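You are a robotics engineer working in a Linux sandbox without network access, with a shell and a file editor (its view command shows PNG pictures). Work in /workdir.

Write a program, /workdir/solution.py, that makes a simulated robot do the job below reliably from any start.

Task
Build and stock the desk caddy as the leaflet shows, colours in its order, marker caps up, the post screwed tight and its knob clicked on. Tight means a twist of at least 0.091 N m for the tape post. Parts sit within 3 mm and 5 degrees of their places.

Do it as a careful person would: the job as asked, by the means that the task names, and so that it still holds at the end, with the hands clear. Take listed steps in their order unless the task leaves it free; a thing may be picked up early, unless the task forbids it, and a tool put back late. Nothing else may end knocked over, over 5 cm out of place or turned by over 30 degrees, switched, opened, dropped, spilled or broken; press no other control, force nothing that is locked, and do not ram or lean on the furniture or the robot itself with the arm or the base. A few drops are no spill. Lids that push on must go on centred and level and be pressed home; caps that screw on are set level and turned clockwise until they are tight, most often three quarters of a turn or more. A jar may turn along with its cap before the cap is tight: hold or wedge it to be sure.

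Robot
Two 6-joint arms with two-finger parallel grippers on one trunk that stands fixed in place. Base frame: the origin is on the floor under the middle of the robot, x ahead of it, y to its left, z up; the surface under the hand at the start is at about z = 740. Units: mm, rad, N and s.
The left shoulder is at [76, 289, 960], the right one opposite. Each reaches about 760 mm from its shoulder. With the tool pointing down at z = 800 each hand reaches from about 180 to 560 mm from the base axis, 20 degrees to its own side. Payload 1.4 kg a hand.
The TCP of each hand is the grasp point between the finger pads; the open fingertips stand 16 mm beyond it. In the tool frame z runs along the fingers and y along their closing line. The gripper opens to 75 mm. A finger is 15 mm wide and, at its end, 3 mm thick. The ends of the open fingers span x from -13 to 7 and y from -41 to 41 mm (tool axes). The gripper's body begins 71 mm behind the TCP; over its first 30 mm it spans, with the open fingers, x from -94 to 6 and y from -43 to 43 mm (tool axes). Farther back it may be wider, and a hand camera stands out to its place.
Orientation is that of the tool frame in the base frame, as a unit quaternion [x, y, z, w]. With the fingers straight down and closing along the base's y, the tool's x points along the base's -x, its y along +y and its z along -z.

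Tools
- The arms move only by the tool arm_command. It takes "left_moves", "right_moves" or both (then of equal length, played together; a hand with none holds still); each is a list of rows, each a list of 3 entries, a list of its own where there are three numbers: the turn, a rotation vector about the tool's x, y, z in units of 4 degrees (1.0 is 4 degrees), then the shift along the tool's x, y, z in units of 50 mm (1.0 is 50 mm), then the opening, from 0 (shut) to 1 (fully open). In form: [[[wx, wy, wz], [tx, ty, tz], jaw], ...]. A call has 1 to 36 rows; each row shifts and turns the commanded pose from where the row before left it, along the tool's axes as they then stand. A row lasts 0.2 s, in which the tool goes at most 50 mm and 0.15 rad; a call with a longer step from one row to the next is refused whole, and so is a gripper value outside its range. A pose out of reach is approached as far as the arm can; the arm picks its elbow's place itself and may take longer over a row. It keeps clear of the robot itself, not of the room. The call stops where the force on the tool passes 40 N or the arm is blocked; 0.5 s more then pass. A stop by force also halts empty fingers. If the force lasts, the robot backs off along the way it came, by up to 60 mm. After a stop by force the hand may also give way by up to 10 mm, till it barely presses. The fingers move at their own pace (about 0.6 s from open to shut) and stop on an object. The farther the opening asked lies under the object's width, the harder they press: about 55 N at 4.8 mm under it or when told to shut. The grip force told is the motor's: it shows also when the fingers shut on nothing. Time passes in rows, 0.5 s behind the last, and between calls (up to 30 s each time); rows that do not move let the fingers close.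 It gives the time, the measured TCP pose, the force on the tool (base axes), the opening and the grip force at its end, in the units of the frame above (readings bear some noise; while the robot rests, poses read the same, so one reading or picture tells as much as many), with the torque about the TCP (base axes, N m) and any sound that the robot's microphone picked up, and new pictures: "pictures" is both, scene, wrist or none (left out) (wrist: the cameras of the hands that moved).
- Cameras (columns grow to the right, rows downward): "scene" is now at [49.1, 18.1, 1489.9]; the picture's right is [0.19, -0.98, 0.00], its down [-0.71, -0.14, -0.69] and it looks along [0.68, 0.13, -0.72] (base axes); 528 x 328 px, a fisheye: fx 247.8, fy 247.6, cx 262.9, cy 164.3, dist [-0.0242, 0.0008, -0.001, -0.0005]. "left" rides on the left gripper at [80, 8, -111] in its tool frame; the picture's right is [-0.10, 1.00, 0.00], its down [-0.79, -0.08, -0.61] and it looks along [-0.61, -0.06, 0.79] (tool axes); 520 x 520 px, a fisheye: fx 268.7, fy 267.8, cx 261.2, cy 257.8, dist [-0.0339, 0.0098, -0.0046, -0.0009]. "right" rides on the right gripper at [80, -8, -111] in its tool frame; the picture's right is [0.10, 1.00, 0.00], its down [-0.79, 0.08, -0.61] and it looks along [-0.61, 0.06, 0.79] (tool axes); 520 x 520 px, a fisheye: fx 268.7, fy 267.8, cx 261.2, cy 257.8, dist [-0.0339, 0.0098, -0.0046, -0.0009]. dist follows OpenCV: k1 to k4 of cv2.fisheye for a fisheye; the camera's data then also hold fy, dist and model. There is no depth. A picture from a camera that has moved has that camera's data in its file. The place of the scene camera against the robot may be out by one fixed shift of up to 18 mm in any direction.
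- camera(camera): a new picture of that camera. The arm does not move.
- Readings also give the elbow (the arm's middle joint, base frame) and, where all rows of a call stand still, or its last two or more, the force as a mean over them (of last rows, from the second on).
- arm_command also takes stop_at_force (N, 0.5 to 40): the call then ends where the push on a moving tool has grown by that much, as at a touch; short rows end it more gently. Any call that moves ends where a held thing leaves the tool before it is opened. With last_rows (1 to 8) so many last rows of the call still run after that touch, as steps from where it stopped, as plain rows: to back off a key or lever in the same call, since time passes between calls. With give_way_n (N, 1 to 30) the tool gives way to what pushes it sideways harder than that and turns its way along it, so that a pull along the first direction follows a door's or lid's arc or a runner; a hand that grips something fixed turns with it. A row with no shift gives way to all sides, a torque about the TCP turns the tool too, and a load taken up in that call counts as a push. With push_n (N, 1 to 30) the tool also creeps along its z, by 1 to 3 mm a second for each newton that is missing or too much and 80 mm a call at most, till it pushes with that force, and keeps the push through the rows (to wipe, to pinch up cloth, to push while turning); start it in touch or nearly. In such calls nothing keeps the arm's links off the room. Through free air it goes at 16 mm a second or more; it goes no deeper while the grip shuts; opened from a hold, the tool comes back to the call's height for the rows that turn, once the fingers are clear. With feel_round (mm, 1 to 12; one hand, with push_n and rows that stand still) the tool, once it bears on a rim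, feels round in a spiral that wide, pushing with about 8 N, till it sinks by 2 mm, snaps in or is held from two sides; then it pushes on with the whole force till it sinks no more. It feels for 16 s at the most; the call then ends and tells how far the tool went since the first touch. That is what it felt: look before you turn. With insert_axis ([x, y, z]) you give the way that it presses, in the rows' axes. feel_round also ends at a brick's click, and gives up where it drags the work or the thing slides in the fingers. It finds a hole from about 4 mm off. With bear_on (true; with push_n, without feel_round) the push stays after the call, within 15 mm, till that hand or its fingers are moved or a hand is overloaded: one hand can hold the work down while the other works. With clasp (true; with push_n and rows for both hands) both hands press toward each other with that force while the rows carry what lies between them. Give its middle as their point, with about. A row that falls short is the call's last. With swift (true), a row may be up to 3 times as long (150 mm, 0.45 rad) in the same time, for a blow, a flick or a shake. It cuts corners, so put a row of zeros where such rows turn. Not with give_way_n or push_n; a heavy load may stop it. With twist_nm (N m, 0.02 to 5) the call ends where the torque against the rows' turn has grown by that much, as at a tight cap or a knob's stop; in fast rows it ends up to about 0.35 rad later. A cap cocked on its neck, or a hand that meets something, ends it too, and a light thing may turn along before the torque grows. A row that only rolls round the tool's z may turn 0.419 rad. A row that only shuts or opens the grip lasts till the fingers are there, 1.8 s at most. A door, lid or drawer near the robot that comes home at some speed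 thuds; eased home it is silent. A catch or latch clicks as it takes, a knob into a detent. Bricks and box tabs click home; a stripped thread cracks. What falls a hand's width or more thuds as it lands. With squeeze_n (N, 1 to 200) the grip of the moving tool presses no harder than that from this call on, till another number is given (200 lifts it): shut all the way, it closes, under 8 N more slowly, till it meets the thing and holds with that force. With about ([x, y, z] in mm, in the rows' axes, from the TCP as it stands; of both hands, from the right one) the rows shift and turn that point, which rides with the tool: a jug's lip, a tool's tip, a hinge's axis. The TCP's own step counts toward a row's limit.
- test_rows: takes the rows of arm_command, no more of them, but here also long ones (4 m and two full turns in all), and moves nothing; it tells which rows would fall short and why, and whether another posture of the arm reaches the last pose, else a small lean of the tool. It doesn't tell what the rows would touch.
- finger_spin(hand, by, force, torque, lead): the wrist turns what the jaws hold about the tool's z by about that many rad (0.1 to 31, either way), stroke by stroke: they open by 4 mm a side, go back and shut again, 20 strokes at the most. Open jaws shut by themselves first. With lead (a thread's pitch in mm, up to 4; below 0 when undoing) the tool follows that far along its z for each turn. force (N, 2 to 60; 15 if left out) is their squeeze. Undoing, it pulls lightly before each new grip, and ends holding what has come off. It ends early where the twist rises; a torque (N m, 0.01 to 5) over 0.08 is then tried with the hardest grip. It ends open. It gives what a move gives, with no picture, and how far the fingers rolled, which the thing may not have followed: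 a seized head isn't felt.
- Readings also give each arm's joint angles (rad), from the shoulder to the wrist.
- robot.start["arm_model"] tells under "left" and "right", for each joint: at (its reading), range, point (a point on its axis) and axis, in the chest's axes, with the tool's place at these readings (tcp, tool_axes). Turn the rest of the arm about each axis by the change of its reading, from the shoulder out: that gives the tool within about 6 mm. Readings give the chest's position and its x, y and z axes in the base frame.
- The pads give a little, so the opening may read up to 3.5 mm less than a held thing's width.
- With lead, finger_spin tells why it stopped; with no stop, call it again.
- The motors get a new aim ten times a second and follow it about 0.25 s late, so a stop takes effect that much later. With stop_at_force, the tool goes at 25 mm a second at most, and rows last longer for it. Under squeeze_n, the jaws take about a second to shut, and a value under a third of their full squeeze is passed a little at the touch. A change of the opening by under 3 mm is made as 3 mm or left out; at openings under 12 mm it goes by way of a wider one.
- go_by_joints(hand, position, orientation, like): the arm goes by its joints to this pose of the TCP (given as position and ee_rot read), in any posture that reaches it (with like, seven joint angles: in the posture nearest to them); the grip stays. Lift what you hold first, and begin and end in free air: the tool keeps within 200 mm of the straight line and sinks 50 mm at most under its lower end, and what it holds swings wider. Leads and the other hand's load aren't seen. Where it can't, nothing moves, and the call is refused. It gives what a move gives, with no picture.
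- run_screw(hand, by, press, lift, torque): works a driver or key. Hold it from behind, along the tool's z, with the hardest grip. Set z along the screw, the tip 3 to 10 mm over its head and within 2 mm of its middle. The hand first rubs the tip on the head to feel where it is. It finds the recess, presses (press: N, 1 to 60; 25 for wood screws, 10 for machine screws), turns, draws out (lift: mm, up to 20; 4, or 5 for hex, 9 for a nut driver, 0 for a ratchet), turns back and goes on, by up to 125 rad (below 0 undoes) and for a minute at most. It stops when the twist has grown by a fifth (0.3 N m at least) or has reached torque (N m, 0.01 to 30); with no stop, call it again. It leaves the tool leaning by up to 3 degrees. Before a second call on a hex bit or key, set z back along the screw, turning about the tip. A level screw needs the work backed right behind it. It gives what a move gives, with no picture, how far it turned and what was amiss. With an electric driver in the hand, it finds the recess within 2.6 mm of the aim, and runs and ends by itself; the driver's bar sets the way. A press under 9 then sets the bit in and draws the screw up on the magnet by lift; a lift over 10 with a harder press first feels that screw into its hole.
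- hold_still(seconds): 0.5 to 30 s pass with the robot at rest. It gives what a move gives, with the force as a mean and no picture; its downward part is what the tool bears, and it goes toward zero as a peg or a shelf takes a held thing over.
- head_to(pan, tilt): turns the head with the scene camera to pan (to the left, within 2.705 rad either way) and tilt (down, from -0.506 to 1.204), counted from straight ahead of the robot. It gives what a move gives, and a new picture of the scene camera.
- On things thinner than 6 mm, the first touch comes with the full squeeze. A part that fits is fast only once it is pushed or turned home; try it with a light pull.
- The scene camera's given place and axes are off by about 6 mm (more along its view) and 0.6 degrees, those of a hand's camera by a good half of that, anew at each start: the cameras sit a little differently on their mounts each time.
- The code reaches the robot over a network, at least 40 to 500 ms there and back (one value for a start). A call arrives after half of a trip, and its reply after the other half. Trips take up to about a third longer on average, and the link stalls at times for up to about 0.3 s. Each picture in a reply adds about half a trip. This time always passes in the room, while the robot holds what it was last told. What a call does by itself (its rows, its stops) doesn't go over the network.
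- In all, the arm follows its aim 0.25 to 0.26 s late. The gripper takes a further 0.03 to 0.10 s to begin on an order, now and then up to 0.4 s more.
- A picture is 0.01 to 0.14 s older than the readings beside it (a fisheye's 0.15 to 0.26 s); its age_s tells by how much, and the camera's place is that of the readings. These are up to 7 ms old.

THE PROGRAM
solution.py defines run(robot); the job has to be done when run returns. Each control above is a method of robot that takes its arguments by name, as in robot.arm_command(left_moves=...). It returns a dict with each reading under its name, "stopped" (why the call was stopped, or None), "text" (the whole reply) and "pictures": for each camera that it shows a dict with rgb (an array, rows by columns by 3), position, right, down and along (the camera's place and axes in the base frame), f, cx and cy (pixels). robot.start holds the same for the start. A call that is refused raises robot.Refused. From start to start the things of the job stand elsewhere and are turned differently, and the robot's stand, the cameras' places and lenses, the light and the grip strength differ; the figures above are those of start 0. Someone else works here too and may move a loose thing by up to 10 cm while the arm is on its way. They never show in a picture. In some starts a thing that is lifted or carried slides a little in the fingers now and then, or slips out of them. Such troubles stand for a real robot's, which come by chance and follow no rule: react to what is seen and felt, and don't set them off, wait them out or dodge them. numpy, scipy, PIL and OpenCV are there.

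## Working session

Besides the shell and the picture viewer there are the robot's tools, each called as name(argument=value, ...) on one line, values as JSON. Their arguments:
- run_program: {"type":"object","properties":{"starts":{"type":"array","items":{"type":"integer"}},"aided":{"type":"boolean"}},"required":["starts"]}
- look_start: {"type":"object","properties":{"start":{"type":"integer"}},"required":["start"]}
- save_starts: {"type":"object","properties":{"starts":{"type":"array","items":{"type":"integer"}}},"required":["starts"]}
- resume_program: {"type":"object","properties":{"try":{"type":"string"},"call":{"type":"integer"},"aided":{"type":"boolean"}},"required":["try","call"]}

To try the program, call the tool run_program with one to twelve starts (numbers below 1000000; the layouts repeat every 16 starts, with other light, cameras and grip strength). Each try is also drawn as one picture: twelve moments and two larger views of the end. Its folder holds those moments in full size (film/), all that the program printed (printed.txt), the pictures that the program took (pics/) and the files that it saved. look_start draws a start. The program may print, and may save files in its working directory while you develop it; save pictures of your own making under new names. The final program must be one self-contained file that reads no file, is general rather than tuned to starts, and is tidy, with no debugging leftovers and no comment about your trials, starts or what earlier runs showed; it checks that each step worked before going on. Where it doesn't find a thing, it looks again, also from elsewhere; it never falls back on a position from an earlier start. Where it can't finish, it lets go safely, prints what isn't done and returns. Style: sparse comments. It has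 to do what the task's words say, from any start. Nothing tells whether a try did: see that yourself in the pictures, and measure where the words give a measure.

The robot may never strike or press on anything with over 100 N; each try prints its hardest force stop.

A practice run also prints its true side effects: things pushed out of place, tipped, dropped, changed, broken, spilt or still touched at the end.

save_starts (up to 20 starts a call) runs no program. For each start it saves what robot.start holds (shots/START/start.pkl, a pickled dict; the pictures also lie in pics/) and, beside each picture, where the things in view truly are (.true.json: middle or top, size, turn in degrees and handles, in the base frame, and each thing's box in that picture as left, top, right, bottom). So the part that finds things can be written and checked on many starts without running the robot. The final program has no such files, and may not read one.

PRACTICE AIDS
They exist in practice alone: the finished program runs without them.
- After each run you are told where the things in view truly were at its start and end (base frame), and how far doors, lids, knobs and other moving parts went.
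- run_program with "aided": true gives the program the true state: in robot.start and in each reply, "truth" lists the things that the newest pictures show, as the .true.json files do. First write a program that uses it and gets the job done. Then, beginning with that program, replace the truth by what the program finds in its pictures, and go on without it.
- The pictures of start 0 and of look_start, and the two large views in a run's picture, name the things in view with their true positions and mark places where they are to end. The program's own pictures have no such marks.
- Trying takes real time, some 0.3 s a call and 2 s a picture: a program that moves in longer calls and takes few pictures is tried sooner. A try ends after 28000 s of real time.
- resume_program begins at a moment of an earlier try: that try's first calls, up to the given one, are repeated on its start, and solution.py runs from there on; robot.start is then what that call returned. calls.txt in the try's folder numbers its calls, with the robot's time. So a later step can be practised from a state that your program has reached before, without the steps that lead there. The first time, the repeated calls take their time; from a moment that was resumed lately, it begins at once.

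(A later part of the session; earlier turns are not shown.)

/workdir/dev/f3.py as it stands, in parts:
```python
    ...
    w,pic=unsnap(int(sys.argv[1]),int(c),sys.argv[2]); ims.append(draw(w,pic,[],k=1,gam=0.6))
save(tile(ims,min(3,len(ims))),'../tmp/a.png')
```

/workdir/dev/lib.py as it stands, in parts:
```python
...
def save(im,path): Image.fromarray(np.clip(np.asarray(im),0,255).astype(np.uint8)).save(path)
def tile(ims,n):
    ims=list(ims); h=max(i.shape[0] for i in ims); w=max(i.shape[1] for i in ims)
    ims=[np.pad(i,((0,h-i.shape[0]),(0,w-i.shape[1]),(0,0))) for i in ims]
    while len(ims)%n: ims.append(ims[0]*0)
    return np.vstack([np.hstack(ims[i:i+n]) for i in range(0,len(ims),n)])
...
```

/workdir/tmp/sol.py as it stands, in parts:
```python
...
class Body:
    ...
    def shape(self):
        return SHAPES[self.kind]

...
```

run_program(starts=[64,65,67,68,69,72,73,74,75,76,77,71])

```text
start 64: the program ran to its end; ended at 1515 s after 793 calls; force stops 0; side effects: none; picture: runs/039_start64/film.png
truly, at the start (base frame, mm): caddy base middle [405.0, -30.0, 753.0], turned -88.0 degrees; long caddy wall middle [249.0, -31.0, 772.0], turned -103.0 degrees; long caddy wall middle [290.0, -40.0, 772.0], turned -103.0 degrees; caddy cross wall middle [461.0, 276.0, 777.0], turned -4.0 degrees; caddy cross wall middle [459.0, 238.0, 777.0], turned -4.0 degrees; caddy cross wall middle [456.0, 200.0, 777.0], turned -4.0 degrees; caddy cross wall middle [454.0, 162.0, 777.0], turned -4.0 degrees; marker plate middle [402.0, 345.0, 748.0], turned 175.0 degrees; red felt marker middle [480.0, -366.0, 805.0], turned -90.0 degrees; blue felt marker middle [480.0, -274.0, 805.0], turned -90.0 degrees; green felt marker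 middle [480.0, -320.0, 805.0], turned -90.0 degrees; yellow memo block middle [327.0, -243.0, 779.0], turned 116.0 degrees; pink memo block middle [298.0, 149.0, 779.0], turned -121.0 degrees; purple tape roll middle [396.0, -462.0, 747.0], turned 147.0 degrees; orange tape roll middle [396.0, -242.0, 747.0], turned -128.0 degrees; black tape roll middle [314.0, -467.0, 747.0], turned 156.0 degrees
truly, at the end (base frame, mm): caddy base middle [404.0, -34.0, 753.0], turned -89.0 degrees; long caddy wall middle [378.0, 2.0, 775.0], turned -89.0 degrees; long caddy wall middle [428.0, 3.0, 776.0], turned -89.0 degrees; caddy cross wall middle [405.0, -79.0, 787.0], turned 1.0 degrees; caddy cross wall middle [403.0, 26.0, 787.0], turned 1.0 degrees; caddy cross wall middle [402.0, 55.0, 787.0], turned 1.0 degrees; caddy cross wall middle [401.0, 84.0, 787.0], turned 1.0 degrees; marker plate middle [404.0, -26.0, 806.0], turned 92.0 degrees; red felt marker middle [403.0, 6.0, 815.0], turned -28.0 degrees; blue felt marker middle [404.0, -27.0, 815.0], turned -29.0 degrees; green felt marker middle [405.0, -58.0, 815.0], turned -14.0 degrees; yellow memo block middle [401.0, 69.0, 793.0], turned -89.0 degrees; pink memo block middle [402.0, 41.0, 793.0], turned 92.0 degrees; purple tape roll middle [406.0, -141.0, 761.0], turned 73.0 degrees; orange tape roll middle [407.0, -141.0, 776.0], turned 147.0 degrees; black tape roll middle [406.0, -141.0, 791.0], turned 82.0 degrees
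The caddy is built and stocked.

start 65: the program ran to its end; ended at 1437 s after 789 calls; force stops 0; side effects: none; picture: runs/039_start65/film.png
truly, at the start (base frame, mm): caddy base middle [481.0, 1.0, 753.0], turned -80.0 degrees; long caddy wall middle [297.0, -19.0, 772.0], turned -94.0 degrees; long caddy wall middle [339.0, -22.0, 772.0], turned -94.0 degrees; caddy cross wall middle [566.0, 337.0, 777.0], turned -3.0 degrees; caddy cross wall middle [564.0, 299.0, 777.0], turned -3.0 degrees; caddy cross wall middle [562.0, 261.0, 777.0], turned -3.0 degrees; caddy cross wall middle [560.0, 224.0, 777.0], turned -3.0 degrees; marker plate middle [412.0, 301.0, 748.0], turned -134.0 degrees; red felt marker middle [580.0, -332.0, 805.0], turned -83.0 degrees; blue felt marker middle [569.0, -241.0, 805.0], turned -83.0 degrees; green felt marker middle [574.0, -287.0, 805.0], turned -83.0 degrees; yellow memo block middle [359.0, 166.0, 779.0], turned 26.0 degrees; pink memo block middle [533.0, 424.0, 779.0], turned -16.0 degrees; purple tape roll middle [317.0, -311.0, 747.0], turned 131.0 degrees; orange tape roll middle [372.0, -419.0, 747.0], turned 98.0 degrees; black tape roll middle [410.0, -351.0, 747.0], turned -91.0 degrees
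truly, at the end (base frame, mm): caddy base middle [466.0, -8.0, 753.0], turned -88.0 degrees; long caddy wall middle [439.0, 28.0, 775.0], turned -88.0 degrees; long caddy wall middle [489.0, 30.0, 775.0], turned -88.0 degrees; caddy cross wall middle [461.0, 111.0, 787.0], turned 2.0 degrees; caddy cross wall middle [462.0, 82.0, 787.0], turned 2.0 degrees; caddy cross wall middle [463.0, 53.0, 787.0], turned 2.0 degrees; caddy cross wall middle [468.0, -52.0, 787.0], turned 2.0 degrees; marker plate middle [465.0, 1.0, 806.0], turned 92.0 degrees; red felt marker middle [464.0, 33.0, 815.0], turned -27.0 degrees; blue felt marker middle [465.0, 2.0, 816.0], turned -12.0 degrees; green felt marker middle [466.0, -31.0, 816.0], turned -57.0 degrees; yellow memo block middle [462.0, 96.0, 793.0], turned -88.0 degrees; pink memo block middle [464.0, 69.0, 793.0], turned -88.0 degrees; purple tape roll middle [470.0, -114.0, 761.0], turned 76.0 degrees; orange tape roll middle [470.0, -114.0, 776.0], turned 37.0 degrees; black tape roll middle [470.0, -114.0, 791.0], turned -137.0 degrees
The caddy is built and stocked.

start 67: the program ran to its end; ended at 1737 s after 927 calls; force stops 0; side effects: none; picture: runs/039_start67/film.png
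truly, at the start (base frame, mm): caddy base middle [529.0, 76.0, 753.0], turned -104.0 degrees; long caddy wall middle [336.0, 41.0, 772.0], turned -72.0 degrees; long caddy wall middle [376.0, 54.0, 772.0], turned -72.0 degrees; caddy cross wall middle [493.0, 395.0, 777.0], turned 7.0 degrees; caddy cross wall middle [498.0, 357.0, 777.0], turned 7.0 degrees; caddy cross wall middle [503.0, 319.0, 777.0], turned 7.0 degrees; caddy cross wall middle [507.0, 281.0, 777.0], turned 7.0 degrees; marker plate middle [375.0, 381.0, 748.0], turned -77.0 degrees; red felt marker middle [558.0, -208.0, 805.0], turned -93.0 degrees; blue felt marker middle [563.0, -116.0, 805.0], turned -93.0 degrees; green felt marker middle [561.0, -162.0, 805.0], turned -93.0 degrees; yellow memo block middle [542.0, 464.0, 779.0], turned 6.0 degrees; pink memo block middle [390.0, 278.0, 779.0], turned -154.0 degrees; purple tape roll middle [476.0, -136.0, 747.0], turned 105.0 degrees; orange tape roll middle [379.0, -117.0, 747.0], turned 34.0 degrees; black tape roll middle [545.0, -336.0, 747.0], turned -42.0 degrees
truly, at the end (base frame, mm): caddy base middle [544.0, 76.0, 753.0], turned -102.0 degrees; long caddy wall middle [527.0, 117.0, 775.0], turned -102.0 degrees; long caddy wall middle [576.0, 107.0, 775.0], turned -102.0 degrees; caddy cross wall middle [568.0, 192.0, 787.0], turned -12.0 degrees; caddy cross wall middle [563.0, 164.0, 787.0], turned -12.0 degrees; caddy cross wall middle [557.0, 135.0, 787.0], turned -12.0 degrees; caddy cross wall middle [535.0, 32.0, 787.0], turned -11.0 degrees; marker plate middle [547.0, 84.0, 806.0], turned -101.0 degrees; red felt marker middle [553.0, 115.0, 815.0], turned -103.0 degrees; blue felt marker middle [547.0, 84.0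, 815.0], turned -116.0 degrees; green felt marker middle [773.0, -273.0, 747.0], turned 175.0 degrees; yellow memo block middle [565.0, 180.0, 793.0], turned -101.0 degrees; pink memo block middle [559.0, 150.0, 793.0], turned -102.0 degrees; purple tape roll middle [522.0, -28.0, 761.0], turned 63.0 degrees; orange tape roll middle [522.0, -28.0, 776.0], turned 22.0 degrees; black tape roll middle [523.0, -27.0, 791.0], turned -9.0 degrees
Giving up: no hand can bring the green marker
Not done: green marker

start 68: the program ran to its end; ended at 1549 s after 865 calls; force stops 0; side effects: none; picture: runs/039_start68/film.png
truly, at the start (base frame, mm): caddy base middle [473.0, 23.0, 753.0], turned -76.0 degrees; long caddy wall middle [305.0, 50.0, 772.0], turned -84.0 degrees; long caddy wall middle [346.0, 55.0, 772.0], turned -84.0 degrees; caddy cross wall middle [499.0, 388.0, 777.0], turned 4.0 degrees; caddy cross wall middle [502.0, 350.0, 777.0], turned 4.0 degrees; caddy cross wall middle [505.0, 312.0, 777.0], turned 4.0 degrees; caddy cross wall middle [507.0, 275.0, 777.0], turned 4.0 degrees; marker plate middle [329.0, 331.0, 748.0], turned -155.0 degrees; red felt marker middle [499.0, -262.0, 805.0], turned -97.0 degrees; blue felt marker middle [511.0, -171.0, 805.0], turned -97.0 degrees; green felt marker middle [505.0, -216.0, 805.0], turned -97.0 degrees; yellow memo block middle [600.0, 333.0, 779.0], turned 58.0 degrees; pink memo block middle [323.0, 201.0, 779.0], turned 88.0 degrees; purple tape roll middle [724.0, -217.0, 747.0], turned 99.0 degrees; orange tape roll middle [375.0, -244.0, 747.0], turned -53.0 degrees; black tape roll middle [275.0, -138.0, 747.0], turned -121.0 degrees
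truly, at the end (base frame, mm): caddy base middle [463.0, 17.0, 753.0], turned -81.0 degrees; long caddy wall middle [432.0, 51.0, 775.0], turned -81.0 degrees; long caddy wall middle [482.0, 59.0, 775.0], turned -81.0 degrees; caddy cross wall middle [444.0, 135.0, 787.0], turned 9.0 degrees; caddy cross wall middle [449.0, 107.0, 787.0], turned 9.0 degrees; caddy cross wall middle [454.0, 78.0, 787.0], turned 9.0 degrees; caddy cross wall middle [471.0, -26.0, 787.0], turned 9.0 degrees; marker plate middle [462.0, 26.0, 806.0], turned 100.0 degrees; red felt marker middle [456.0, 57.0, 815.0], turned -95.0 degrees; blue felt marker middle [462.0, 26.0, 815.0], turned -156.0 degrees; green felt marker middle [468.0, -6.0, 815.0], turned -111.0 degrees; yellow memo block middle [448.0, 121.0, 793.0], turned -81.0 degrees; pink memo block middle [450.0, 92.0, 793.0], turned 100.0 degrees; purple tape roll middle [480.0, -88.0, 761.0], turned 101.0 degrees; orange tape roll middle [481.0, -87.0, 776.0], turned -45.0 degrees; black tape roll middle [481.0, -87.0, 791.0], turned 169.0 degrees
The caddy is built and stocked.

start 69: the program ran to its end; ended at 2105 s after 894 calls; force stops 0; side effects: none; picture: runs/039_start69/film.png
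truly, at the start (base frame, mm): caddy base middle [487.0, 33.0, 753.0], turned -83.0 degrees; long caddy wall middle [317.0, 101.0, 772.0], turned -96.0 degrees; long caddy wall middle [359.0, 96.0, 772.0], turned -96.0 degrees; caddy cross wall middle [560.0, 366.0, 777.0], turned 10.0 degrees; caddy cross wall middle [566.0, 328.0, 777.0], turned 10.0 degrees; caddy cross wall middle [573.0, 291.0, 777.0], turned 10.0 degrees; caddy cross wall middle [579.0, 254.0, 777.0], turned 10.0 degrees; marker plate middle [389.0, 292.0, 748.0], turned 51.0 degrees; red felt marker middle [411.0, -251.0, 805.0], turned -103.0 degrees; blue felt marker middle [432.0, -161.0, 805.0], turned -103.0 degrees; green felt marker middle [422.0, -206.0, 805.0], turned -103.0 degrees; yellow memo block middle [298.0, 263.0, 779.0], turned 20.0 degrees; pink memo block middle [323.0, 394.0, 779.0], turned 65.0 degrees; purple tape roll middle [397.0, -329.0, 747.0], turned 179.0 degrees; orange tape roll middle [590.0, -306.0, 747.0], turned 111.0 degrees; black tape roll middle [315.0, -243.0, 747.0], turned -81.0 degrees
truly, at the end (base frame, mm): caddy base middle [494.0, 33.0, 753.0], turned -85.0 degrees; long caddy wall middle [466.0, 68.0, 775.0], turned -85.0 degrees; long caddy wall middle [517.0, 73.0, 776.0], turned -85.0 degrees; caddy cross wall middle [484.0, 152.0, 787.0], turned 5.0 degrees; caddy cross wall middle [487.0, 123.0, 787.0], turned 5.0 degrees; caddy cross wall middle [489.0, 94.0, 787.0], turned 5.0 degrees; caddy cross wall middle [499.0, -11.0, 787.0], turned 5.0 degrees; marker plate middle [496.0, 41.0, 806.0], turned -85.0 degrees; red felt marker middle [492.0, 73.0, 816.0], turned -145.0 degrees; blue felt marker middle [495.0, 41.0, 816.0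], turned -161.0 degrees; green felt marker middle [498.0, 8.0, 815.0], turned -153.0 degrees; yellow memo block middle [486.0, 137.0, 793.0], turned -85.0 degrees; pink memo block middle [486.0, 109.0, 793.0], turned -85.0 degrees; purple tape roll middle [502.0, -73.0, 761.0], turned 154.0 degrees; orange tape roll middle [503.0, -72.0, 776.0], turned 120.0 degrees; black tape roll middle [503.0, -72.0, 791.0], turned 118.0 degrees
The caddy is built and stocked.

start 72: the program ran to its end; ended at 1834 s after 851 calls; force stops 0; side effects: none; picture: runs/039_start72/film.png
truly, at the start (base frame, mm): caddy base middle [421.0, -34.0, 753.0], turned -95.0 degrees; long caddy wall middle [214.0, 20.0, 772.0], turned -88.0 degrees; long caddy wall middle [256.0, 22.0, 772.0], turned -88.0 degrees; caddy cross wall middle [455.0, 337.0, 777.0], turned 0.0 degrees; caddy cross wall middle [455.0, 299.0, 777.0], turned 0.0 degrees; caddy cross wall middle [455.0, 261.0, 777.0], turned 0.0 degrees; caddy cross wall middle [455.0, 223.0, 777.0], turned 0.0 degrees; marker plate middle [334.0, 339.0, 748.0], turned -119.0 degrees; red felt marker middle [450.0, -307.0, 805.0], turned -61.0 degrees; blue felt marker middle [406.0, -226.0, 805.0], turned -61.0 degrees; green felt marker middle [428.0, -266.0, 805.0], turned -61.0 degrees; yellow memo block middle [462.0, 153.0, 779.0], turned 74.0 degrees; pink memo block middle [326.0, 234.0, 779.0], turned 129.0 degrees; purple tape roll middle [300.0, -345.0, 747.0], turned -26.0 degrees; orange tape roll middle [234.0, -218.0, 747.0], turned 55.0 degrees; black tape roll middle [420.0, -396.0, 747.0], turned -134.0 degrees
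truly, at the end (base frame, mm): caddy base middle [418.0, -36.0, 753.0], turned -96.0 degrees; long caddy wall middle [397.0, 5.0, 775.0], turned -96.0 degrees; long caddy wall middle [447.0, -1.0, 775.0], turned -96.0 degrees; caddy cross wall middle [431.0, 82.0, 787.0], turned -6.0 degrees; caddy cross wall middle [428.0, 54.0, 787.0], turned -6.0 degrees; caddy cross wall middle [425.0, 25.0, 787.0], turned -6.0 degrees; caddy cross wall middle [413.0, -79.0, 787.0], turned -7.0 degrees; marker plate middle [419.0, -27.0, 806.0], turned 84.0 degrees; red felt marker middle [423.0, 5.0, 815.0], turned 54.0 degrees; blue felt marker middle [419.0, -26.0, 816.0], turned 9.0 degrees; green felt marker middle [415.0, -58.0, 815.0], turned 83.0 degrees; yellow memo block middle [430.0, 67.0, 793.0], turned -96.0 degrees; pink memo block middle [427.0, 41.0, 793.0], turned 84.0 degrees; purple tape roll middle [406.0, -141.0, 761.0], turned -29.0 degrees; orange tape roll middle [405.0, -141.0, 776.0], turned -11.0 degrees; black tape roll middle [406.0, -140.0, 791.0], turned -142.0 degrees
The caddy is built and stocked.

start 73: the program ran to its end; ended at 1989 s after 1052 calls; force stops 0; side effects: none; picture: runs/039_start73/film.png
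truly, at the start (base frame, mm): caddy base middle [494.0, 114.0, 753.0], turned -85.0 degrees; long caddy wall middle [310.0, 95.0, 772.0], turned -108.0 degrees; long caddy wall middle [350.0, 82.0, 772.0], turned -108.0 degrees; caddy cross wall middle [554.0, 414.0, 777.0], turned 15.0 degrees; caddy cross wall middle [564.0, 377.0, 777.0], turned 15.0 degrees; caddy cross wall middle [573.0, 341.0, 777.0], turned 15.0 degrees; caddy cross wall middle [583.0, 304.0, 777.0], turned 15.0 degrees; marker plate middle [351.0, 409.0, 748.0], turned -107.0 degrees; red felt marker middle [496.0, -246.0, 805.0], turned -101.0 degrees; blue felt marker middle [513.0, -156.0, 805.0], turned -101.0 degrees; green felt marker middle [505.0, -201.0, 805.0], turned -101.0 degrees; yellow memo block middle [280.0, 234.0, 779.0], turned 56.0 degrees; pink memo block middle [406.0, 296.0, 779.0], turned -2.0 degrees; purple tape roll middle [264.0, -151.0, 747.0], turned 111.0 degrees; orange tape roll middle [298.0, -240.0, 747.0], turned -26.0 degrees; black tape roll middle [333.0, -105.0, 747.0], turned 96.0 degrees
truly, at the end (base frame, mm): caddy base middle [510.0, 102.0, 753.0], turned -87.0 degrees; long caddy wall middle [484.0, 138.0, 775.0], turned -87.0 degrees; caddy cross wall middle [508.0, 162.0, 787.0], turned 3.0 degrees; caddy cross wall middle [506.0, 191.0, 787.0], turned 3.0 degrees; caddy cross wall middle [505.0, 221.0, 787.0], turned 3.0 degrees; caddy cross wall middle [512.0, 57.0, 787.0], turned 3.0 degrees; marker plate middle [511.0, 110.0, 806.0], turned 93.0 degrees; red felt marker middle [509.0, 142.0, 815.0], turned -132.0 degrees; blue felt marker middle [511.0, 110.0, 815.0], turned -150.0 degrees; green felt marker middle [513.0,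 78.0, 815.0], turned -147.0 degrees; yellow memo block middle [506.0, 204.0, 793.0], turned 93.0 degrees; pink memo block middle [506.0, 175.0, 793.0], turned 93.0 degrees; purple tape roll middle [515.0, -4.0, 761.0], turned 34.0 degrees; orange tape roll middle [516.0, -3.0, 776.0], turned -72.0 degrees; black tape roll middle [516.0, -4.0, 791.0], turned 103.0 degrees; white tape roll middle [516.0, -4.0, 806.0], turned 143.0 degrees
The caddy is built and stocked.

start 74: the program ran to its end; ended at 1201 s after 698 calls; force stops 0; side effects: none; picture: runs/039_start74/film.png
truly, at the start (base frame, mm): caddy base middle [437.0, 44.0, 753.0], turned 84.0 degrees; long caddy wall middle [268.0, 89.0, 772.0], turned -97.0 degrees; long caddy wall middle [310.0, 83.0, 772.0], turned -97.0 degrees; caddy cross wall middle [461.0, 385.0, 777.0], turned 4.0 degrees; caddy cross wall middle [464.0, 347.0, 777.0], turned 4.0 degrees; caddy cross wall middle [466.0, 309.0, 777.0], turned 4.0 degrees; caddy cross wall middle [468.0, 271.0, 777.0], turned 4.0 degrees; marker plate middle [254.0, 288.0, 748.0], turned 47.0 degrees; red felt marker middle [426.0, -322.0, 805.0], turned -90.0 degrees; blue felt marker middle [425.0, -230.0, 805.0], turned -90.0 degrees; green felt marker middle [426.0, -276.0, 805.0], turned -90.0 degrees; yellow memo block middle [191.0, 102.0, 779.0], turned 175.0 degrees; pink memo block middle [295.0, 414.0, 779.0], turned -31.0 degrees; purple tape roll middle [341.0, -228.0, 747.0], turned 69.0 degrees; orange tape roll middle [328.0, -92.0, 747.0], turned 122.0 degrees; black tape roll middle [509.0, -352.0, 747.0], turned 114.0 degrees
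truly, at the end (base frame, mm): caddy base middle [435.0, 45.0, 753.0], turned 84.0 degrees; long caddy wall middle [406.0, 10.0, 775.0], turned 84.0 degrees; long caddy wall middle [456.0, 5.0, 775.0], turned 84.0 degrees; caddy cross wall middle [422.0, -74.0, 787.0], turned -6.0 degrees; caddy cross wall middle [425.0, -45.0, 787.0], turned -6.0 degrees; caddy cross wall middle [428.0, -16.0, 787.0], turned -6.0 degrees; caddy cross wall middle [439.0, 88.0, 787.0], turned -6.0 degrees; marker plate middle [434.0, 35.0, 806.0], turned -96.0 degrees; red felt marker middle [426.0, -322.0, 805.0], turned -90.0 degrees; blue felt marker middle [425.0, -230.0, 805.0], turned -90.0 degrees; green felt marker middle [426.0, -276.0, 805.0], turned -90.0 degrees; yellow memo block middle [191.0, 102.0, 779.0], turned 175.0 degrees; pink memo block middle [295.0, 414.0, 779.0], turned -31.0 degrees; purple tape roll middle [446.0, 150.0, 761.0], turned 30.0 degrees; orange tape roll middle [446.0, 150.0, 776.0], turned -78.0 degrees; black tape roll middle [447.0, 150.0, 791.0], turned 110.0 degrees
Giving up: the right hand was stopped on its way
Not done: yellow memo, pink memo, red marker, blue marker, green marker

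start 75: the program ran to its end; ended at 647 s after 291 calls; force stops 0; side effects: none; picture: runs/039_start75/film.png
truly, at the start (base frame, mm): caddy base middle [534.0, -21.0, 753.0], turned -93.0 degrees; long caddy wall middle [359.0, 13.0, 772.0], turned -100.0 degrees; long caddy wall middle [400.0, 6.0, 772.0], turned -100.0 degrees; caddy cross wall middle [581.0, 320.0, 777.0], turned -9.0 degrees; caddy cross wall middle [575.0, 283.0, 777.0], turned -9.0 degrees; caddy cross wall middle [569.0, 245.0, 777.0], turned -9.0 degrees; caddy cross wall middle [563.0, 208.0, 777.0], turned -9.0 degrees; marker plate middle [413.0, 336.0, 748.0], turned -29.0 degrees; red felt marker middle [544.0, -382.0, 805.0], turned -88.0 degrees; blue felt marker middle [541.0, -290.0, 805.0], turned -88.0 degrees; green felt marker middle [543.0, -336.0, 805.0], turned -88.0 degrees; yellow memo block middle [361.0, 223.0, 779.0], turned 83.0 degrees; pink memo block middle [301.0, 333.0, 779.0], turned 121.0 degrees; purple tape roll middle [462.0, -374.0, 747.0], turned -65.0 degrees; orange tape roll middle [315.0, -312.0, 747.0], turned 59.0 degrees; black tape roll middle [320.0, -435.0, 747.0], turned 131.0 degrees
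truly, at the end (base frame, mm): caddy base middle [536.0, -19.0, 753.0], turned -93.0 degrees; long caddy wall middle [563.0, 18.0, 775.0], turned -93.0 degrees; long caddy wall middle [513.0, 20.0, 775.0], turned -93.0 degrees; caddy cross wall middle [542.0, 100.0, 787.0], turned -3.0 degrees; caddy cross wall middle [541.0, 71.0, 787.0], turned -3.0 degrees; caddy cross wall middle [539.0, 42.0, 787.0], turned -3.0 degrees; caddy cross wall middle [534.0, -63.0, 787.0], turned -3.0 degrees; marker plate middle [423.0, 449.0, 748.0], turned -26.0 degrees; red felt marker middle [544.0, -382.0, 805.0], turned -88.0 degrees; blue felt marker middle [541.0, -290.0, 805.0], turned -88.0 degrees; green felt marker middle [543.0, -336.0, 805.0], turned -88.0 degrees; yellow memo block middle [361.0, 223.0, 779.0], turned 83.0 degrees; pink memo block middle [301.0, 333.0, 779.0], turned 121.0 degrees; purple tape roll middle [462.0, -374.0, 747.0], turned -65.0 degrees; orange tape roll middle [315.0, -312.0, 747.0], turned 59.0 degrees; black tape roll middle [320.0, -435.0, 747.0], turned 131.0 degrees
Giving up: the plate is not where it was
Not done: plate, post, purple roll, orange roll, black roll, white roll, knob, yellow memo, pink memo, red marker, blue marker, green marker

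start 76: the program ran to its end; ended at 1625 s after 768 calls; force stops 0; side effects: none; picture: runs/039_start76/film.png
truly, at the start (base frame, mm): caddy base middle [467.0, 129.0, 753.0], turned -99.0 degrees; long caddy wall middle [297.0, 164.0, 772.0], turned -90.0 degrees; long caddy wall middle [339.0, 164.0, 772.0], turned -90.0 degrees; caddy cross wall middle [574.0, 472.0, 777.0], turned -27.0 degrees; caddy cross wall middle [556.0, 438.0, 777.0], turned -27.0 degrees; caddy cross wall middle [539.0, 404.0, 777.0], turned -27.0 degrees; caddy cross wall middle [522.0, 370.0, 777.0], turned -27.0 degrees; marker plate middle [315.0, 489.0, 748.0], turned 155.0 degrees; red felt marker middle [512.0, -199.0, 805.0], turned -96.0 degrees; blue felt marker middle [521.0, -107.0, 805.0], turned -96.0 degrees; green felt marker middle [517.0, -153.0, 805.0], turned -96.0 degrees; yellow memo block middle [346.0, 336.0, 779.0], turned 64.0 degrees; pink memo block middle [422.0, 421.0, 779.0], turned 11.0 degrees; purple tape roll middle [330.0, -302.0, 747.0], turned 13.0 degrees; orange tape roll middle [319.0, -94.0, 747.0], turned -61.0 degrees; black tape roll middle [428.0, -181.0, 747.0], turned 136.0 degrees
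truly, at the end (base frame, mm): caddy base middle [467.0, 126.0, 753.0], turned -99.0 degrees; long caddy wall middle [448.0, 167.0, 775.0], turned -99.0 degrees; long caddy wall middle [498.0, 160.0, 775.0], turned -99.0 degrees; caddy cross wall middle [460.0, 83.0, 787.0], turned -9.0 degrees; caddy cross wall middle [477.0, 187.0, 787.0], turned -9.0 degrees; caddy cross wall middle [481.0, 215.0, 787.0], turned -9.0 degrees; caddy cross wall middle [486.0, 244.0, 787.0], turned -9.0 degrees; marker plate middle [469.0, 136.0, 806.0], turned -98.0 degrees; red felt marker middle [473.0, 167.0, 816.0], turned -127.0 degrees; blue felt marker middle [468.0, 136.0, 816.0], turned -112.0 degrees; green felt marker middle [464.0, 104.0, 815.0], turned -144.0 degrees; yellow memo block middle [483.0, 229.0, 793.0], turned -99.0 degrees; pink memo block middle [479.0, 200.0, 793.0], turned 81.0 degrees; purple tape roll middle [450.0, 21.0, 761.0], turned -57.0 degrees; orange tape roll middle [450.0, 22.0, 776.0], turned 109.0 degrees; black tape roll middle [450.0, 22.0, 791.0], turned -36.0 degrees
The caddy is built and stocked.

start 77: the program ran to its end; ended at 1418 s after 770 calls; force stops 0; side effects: none; picture: runs/039_start77/film.png
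truly, at the start (base frame, mm): caddy base middle [470.0, -36.0, 753.0], turned -95.0 degrees; long caddy wall middle [311.0, 0.0, 772.0], turned -105.0 degrees; long caddy wall middle [351.0, -11.0, 772.0], turned -105.0 degrees; caddy cross wall middle [506.0, 322.0, 777.0], turned -20.0 degrees; caddy cross wall middle [493.0, 286.0, 777.0], turned -20.0 degrees; caddy cross wall middle [480.0, 250.0, 777.0], turned -20.0 degrees; caddy cross wall middle [467.0, 215.0, 777.0], turned -20.0 degrees; marker plate middle [304.0, 196.0, 748.0], turned 120.0 degrees; red felt marker middle [500.0, -315.0, 805.0], turned -84.0 degrees; blue felt marker middle [491.0, -223.0, 805.0], turned -84.0 degrees; green felt marker middle [496.0, -269.0, 805.0], turned -84.0 degrees; yellow memo block middle [327.0, 391.0, 779.0], turned 177.0 degrees; pink memo block middle [471.0, 137.0, 779.0], turned 93.0 degrees; purple tape roll middle [435.0, -416.0, 747.0], turned 69.0 degrees; orange tape roll middle [346.0, -177.0, 747.0], turned 179.0 degrees; black tape roll middle [275.0, -279.0, 747.0], turned 70.0 degrees
truly, at the end (base frame, mm): caddy base middle [470.0, -36.0, 753.0], turned -96.0 degrees; long caddy wall middle [449.0, 4.0, 775.0], turned -96.0 degrees; long caddy wall middle [499.0, -1.0, 775.0], turned -96.0 degrees; caddy cross wall middle [482.0, 83.0, 787.0], turned -6.0 degrees; caddy cross wall middle [479.0, 53.0, 787.0], turned -6.0 degrees; caddy cross wall middle [476.0, 25.0, 787.0], turned -6.0 degrees; caddy cross wall middle [465.0, -80.0, 787.0], turned -6.0 degrees; marker plate middle [471.0, -28.0, 806.0], turned 85.0 degrees; red felt marker middle [474.0, 4.0, 816.0], turned -20.0 degrees; blue felt marker middle [471.0, -28.0,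 816.0], turned 24.0 degrees; green felt marker middle [468.0, -60.0, 815.0], turned -21.0 degrees; yellow memo block middle [481.0, 70.0, 793.0], turned -96.0 degrees; pink memo block middle [477.0, 39.0, 793.0], turned 84.0 degrees; purple tape roll middle [460.0, -142.0, 761.0], turned 76.0 degrees; orange tape roll middle [460.0, -142.0, 776.0], turned 109.0 degrees; black tape roll middle [459.0, -142.0, 791.0], turned 21.0 degrees
The caddy is built and stocked.

start 71: the program ran to its end; ended at 1577 s after 857 calls; force stops 0; side effects: none; picture: runs/039_start71/film.png
truly, at the start (base frame, mm): caddy base middle [544.0, -81.0, 753.0], turned -87.0 degrees; long caddy wall middle [367.0, 44.0, 772.0], turned -98.0 degrees; long caddy wall middle [409.0, 38.0, 772.0], turned -98.0 degrees; caddy cross wall middle [549.0, 266.0, 777.0], turned -3.0 degrees; caddy cross wall middle [547.0, 228.0, 777.0], turned -3.0 degrees; caddy cross wall middle [545.0, 190.0, 777.0], turned -3.0 degrees; caddy cross wall middle [544.0, 152.0, 777.0], turned -3.0 degrees; marker plate middle [647.0, 325.0, 748.0], turned 90.0 degrees; red felt marker middle [551.0, -367.0, 805.0], turned -78.0 degrees; blue felt marker middle [532.0, -277.0, 805.0], turned -78.0 degrees; green felt marker middle [542.0, -322.0, 805.0], turned -78.0 degrees; yellow memo block middle [455.0, 193.0, 779.0], turned 136.0 degrees; pink memo block middle [305.0, 233.0, 779.0], turned -168.0 degrees; purple tape roll middle [313.0, -372.0, 747.0], turned 59.0 degrees; orange tape roll middle [426.0, -176.0, 747.0], turned -135.0 degrees; black tape roll middle [355.0, -293.0, 747.0], turned 63.0 degrees
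truly, at the end (base frame, mm): caddy base middle [545.0, -80.0, 753.0], turned -87.0 degrees; long caddy wall middle [518.0, -43.0, 775.0], turned -87.0 degrees; long caddy wall middle [568.0, -41.0, 776.0], turned -87.0 degrees; caddy cross wall middle [547.0, -124.0, 787.0], turned -177.0 degrees; caddy cross wall middle [542.0, -19.0, 787.0], turned 3.0 degrees; caddy cross wall middle [540.0, 10.0, 787.0], turned 3.0 degrees; caddy cross wall middle [539.0, 39.0, 787.0], turned 3.0 degrees; marker plate middle [545.0, -71.0, 806.0], turned 93.0 degrees; red felt marker middle [543.0, -39.0, 815.0], turned 18.0 degrees; blue felt marker middle [545.0, -71.0, 816.0], turned -12.0 degrees; green felt marker middle [547.0, -102.0, 815.0], turned -12.0 degrees; yellow memo block middle [540.0, 26.0, 793.0], turned 93.0 degrees; pink memo block middle [541.0, -4.0, 793.0], turned 93.0 degrees; purple tape roll middle [550.0, -186.0, 761.0], turned -15.0 degrees; orange tape roll middle [551.0, -186.0, 776.0], turned -177.0 degrees; black tape roll middle [550.0, -185.0, 791.0], turned -175.0 degrees
The caddy is built and stocked.
```

```bash
cd /workdir/runs; ls 039_start67 039_start67/pics | head -20; ls 039_start67/pics | wc -l; tail -5 039_start74/calls.txt | cut -c1-400; wc 039_start74/calls.txt
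```

```text
039_start67:
calls.txt
film
film.png
pics
printed.txt
solution.py

039_start67/pics:
000_left.json
000_left.png
000_right.json
000_right.png
000_scene.json
000_scene.png
006_scene.json
006_scene.png
010_left.json
010_left.png
014_left.json
416
694 1191.5 s camera
695 1192.5 s go_by_joints
696 1193.3 s arm_command
697 1194.1 s go_by_joints
698 1201.3 s arm_command
  698  2792 16684 039_start74/calls.txt
```

View /workdir/runs/039_start74/film.png

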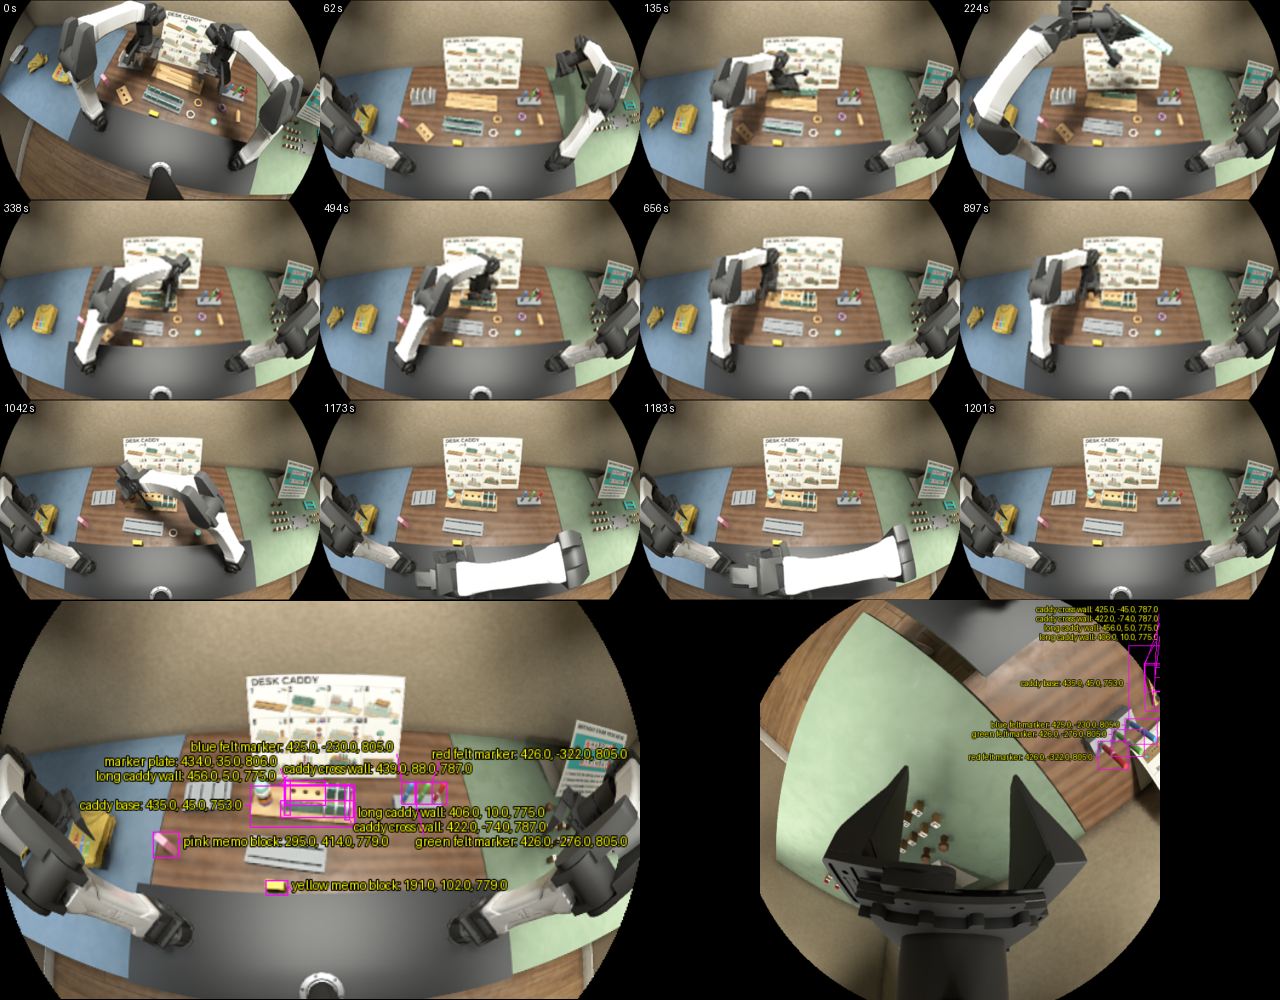

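View /workdir/runs/039_start75/film.png

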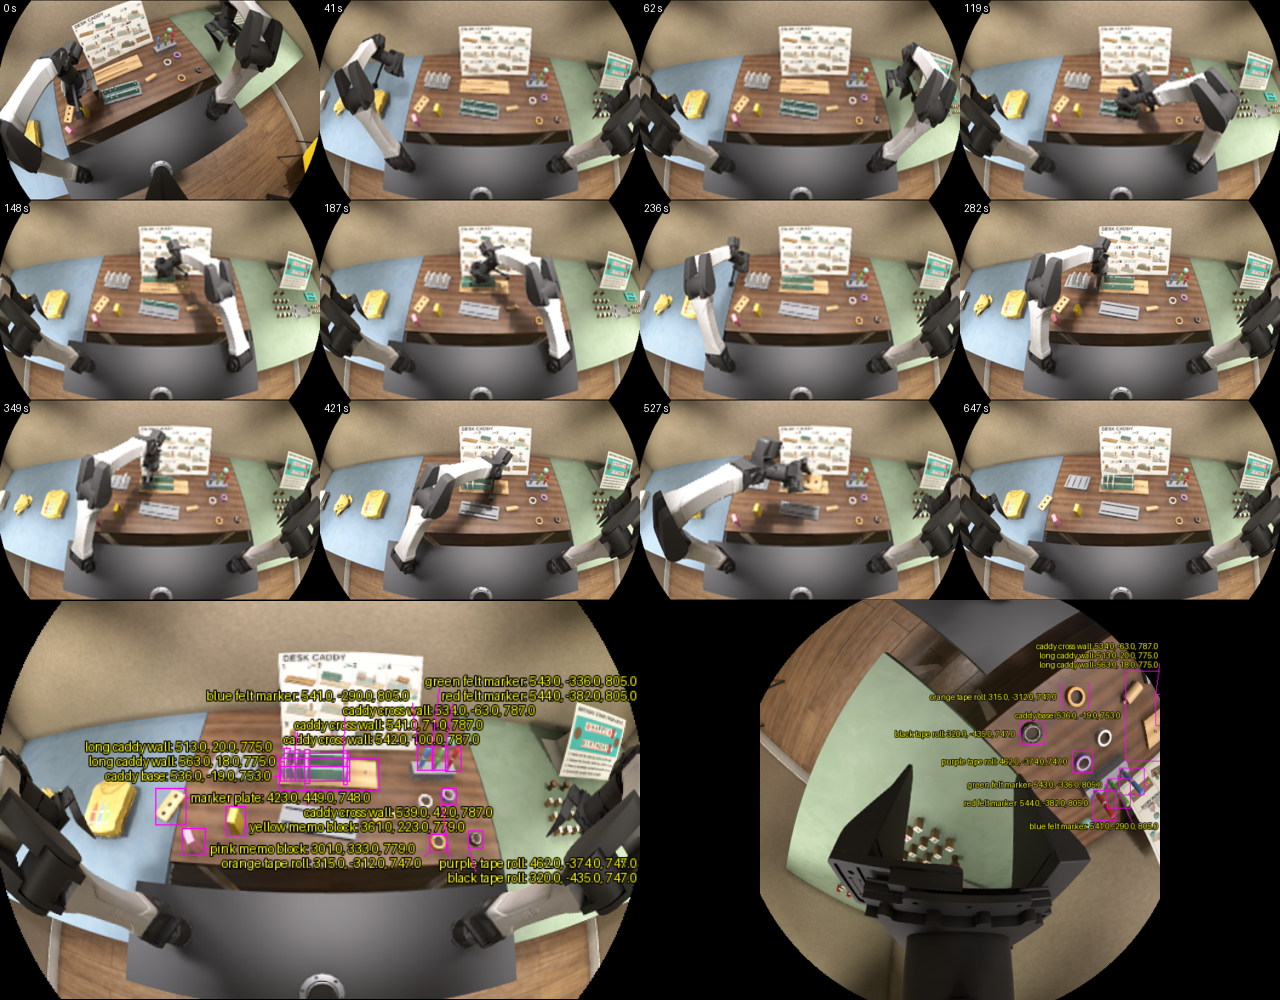

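```bash
cd /workdir/runs; ls 039_start75/pics | grep png | awk -F_ '$1>=185' | tr '\n' ' '; echo; awk '$1>=186 && $1<=235' 039_start75/calls.txt | awk '{printf "%s:%s:%s ", $1,$2,substr($4,1,3)}'; echo; ls 039_start67/pics | grep png | awk -F_ '$1>=760' | tr '\n' ' '; echo;  awk '$1>=640' 039_start74/calls.txt | awk '{printf "%s:%s:%s ", $1,$2,substr($4,1,3)}'
```

```text
188_left.png 192_left.png 193_scene.png 196_left.png 198_left.png 202_left.png 206_left.png 208_left.png 215_left.png 220_left.png 221_scene.png 224_left.png 226_left.png 230_left.png 234_left.png 236_left.png 241_left.png 243_left.png 249_left.png 252_right.png 257_left.png 261_right.png 266_left.png 269_right.png 275_left.png 278_right.png 288_left.png 291_right.png 300_left.png 304_right.png 311_left.png 314_right.png 
186:415.3:arm 187:416.4:arm 188:417.7:arm 189:420.2:arm 190:421.1:arm 191:421.4:cam 192:422.6:go_ 193:428.0:arm 194:428.9:arm 195:431.1:arm 196:432.0:arm 197:434.1:arm 198:436.6:arm 199:438.9:arm 200:439.8:arm 201:440.9:go_ 202:445.2:arm 203:446.1:arm 204:449.4:arm 205:450.4:arm 206:451.5:arm 207:454.2:arm 208:455.2:go_ 209:457.1:arm 210:458.0:arm 211:460.2:arm 212:461.2:arm 213:462.3:arm 214:465.1:arm 215:466.6:go_ 216:469.5:arm 217:470.4:arm 218:471.5:go_ 219:478.0:arm 220:478.9:arm 221:480.7:go_ 222:486.9:arm 223:487.9:go_ 224:490.2:arm 225:491.2:arm 226:492.4:go_ 227:498.9:arm 228:499.8:arm 229:501.5:go_ 230:507.5:arm 231:508.4:go_ 232:510.9:arm 233:511.8:arm 234:512.9:go_ 235:518.8:arm 
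762_left.png 766_left.png 767_scene.png 772_right.png 774_right.png 779_right.png 782_right.png 784_right.png 790_right.png 794_right.png 795_scene.png 798_right.png 800_right.png 806_right.png 809_right.png 811_right.png 818_right.png 822_right.png 823_scene.png 826_right.png 828_right.png 833_right.png 836_right.png 838_right.png 848_right.png 850_right.png 859_right.png 862_right.png 869_right.png 871_right.png 877_right.png 882_right.png 887_right.png 889_right.png 897_right.png 900_scene.png 903_right.png 906_right.png 911_left.png 914_scene.png 917_right.png 920_right.png 925_left.png 928_left.png 933_right.png 936_right.png 941_left.png 944_left.png 947_scene.png 948_scene.png 951_right.png 954_right.png 957_right.png 960_scene.png 961_scene.png 964_right.png 967_right.png 970_right.png 973_scene.png 
640:1117.0:arm 641:1118.5:arm 642:1122.7:arm 643:1127.3:arm 644:1131.8:arm 645:1136.4:arm 646:1137.4:arm 647:1138.5:arm 648:1139.7:arm 649:1140.8:arm 650:1142.0:arm 651:1143.1:arm 652:1144.1:arm 653:1145.2:arm 654:1147.6:arm 655:1148.4:arm 656:1148.6:cam 657:1149.8:go_ 658:1154.6:arm 659:1155.3:go_ 660:1163.1:arm 661:1164.3:arm 662:1165.0:arm 663:1166.0:arm 664:1167.6:arm 665:1167.6:cam 666:1168.5:go_ 667:1171.1:arm 668:1171.9:arm 669:1172.8:arm 670:1172.9:cam 671:1173.9:go_ 672:1174.6:arm 673:1175.4:arm 674:1177.0:arm 675:1177.0:cam 676:1178.0:go_ 677:1178.8:arm 678:1179.5:arm 679:1181.1:arm 680:1181.1:cam 681:1182.3:go_ 682:1183.3:arm 683:1183.4:cam 684:1184.3:go_ 685:1185.3:arm 686:1186.1:arm 687:1187.7:arm 688:1187.7:cam 689:1188.7:go_ 690:1189.7:arm 691:1189.7:cam 692:1190.7:go_ 693:1191.5:arm 694:1191.5:cam 695:1192.5:go_ 696:1193.3:arm 697:1194.1:go_ 698:1201.3:arm 
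```

```bash
cd /workdir/dev; cat > pv.py <<'E'
from lib import *
run,start,n=sys.argv[1],sys.argv[2],int(sys.argv[3]); ims=[]
for c in sys.argv[4:]:
    f=glob.glob(f'/workdir/runs/{int(run):03d}_start{start}/pics/{int(c):03d}_*.png')[0]; im=np.array(Image.open(f).convert('RGB'))
    im=(255*(im/255.)**0.7).astype(np.uint8)
    if im.shape[0]==520: im=np.ascontiguousarray(np.rot90(im,2))[90:500,55:465]
    else: im=im[:,60:470]
    im=np.ascontiguousarray(im); cv2.putText(im,c,(5,20),0,0.7,(255,0,0),2); ims.append(im)
save(tile(ims,n),'../tmp/a.png')
E
python pv.py 39 75 4 224 226 230 234 236 241 243 249 252 257 266 288; cp ../tmp/a.png ../tmp/b.png; python pv.py 39 67 4 826 828 833 836 838 848 850 859 862 869 871 877 882 887 889 897
```

```text
(no output)
```

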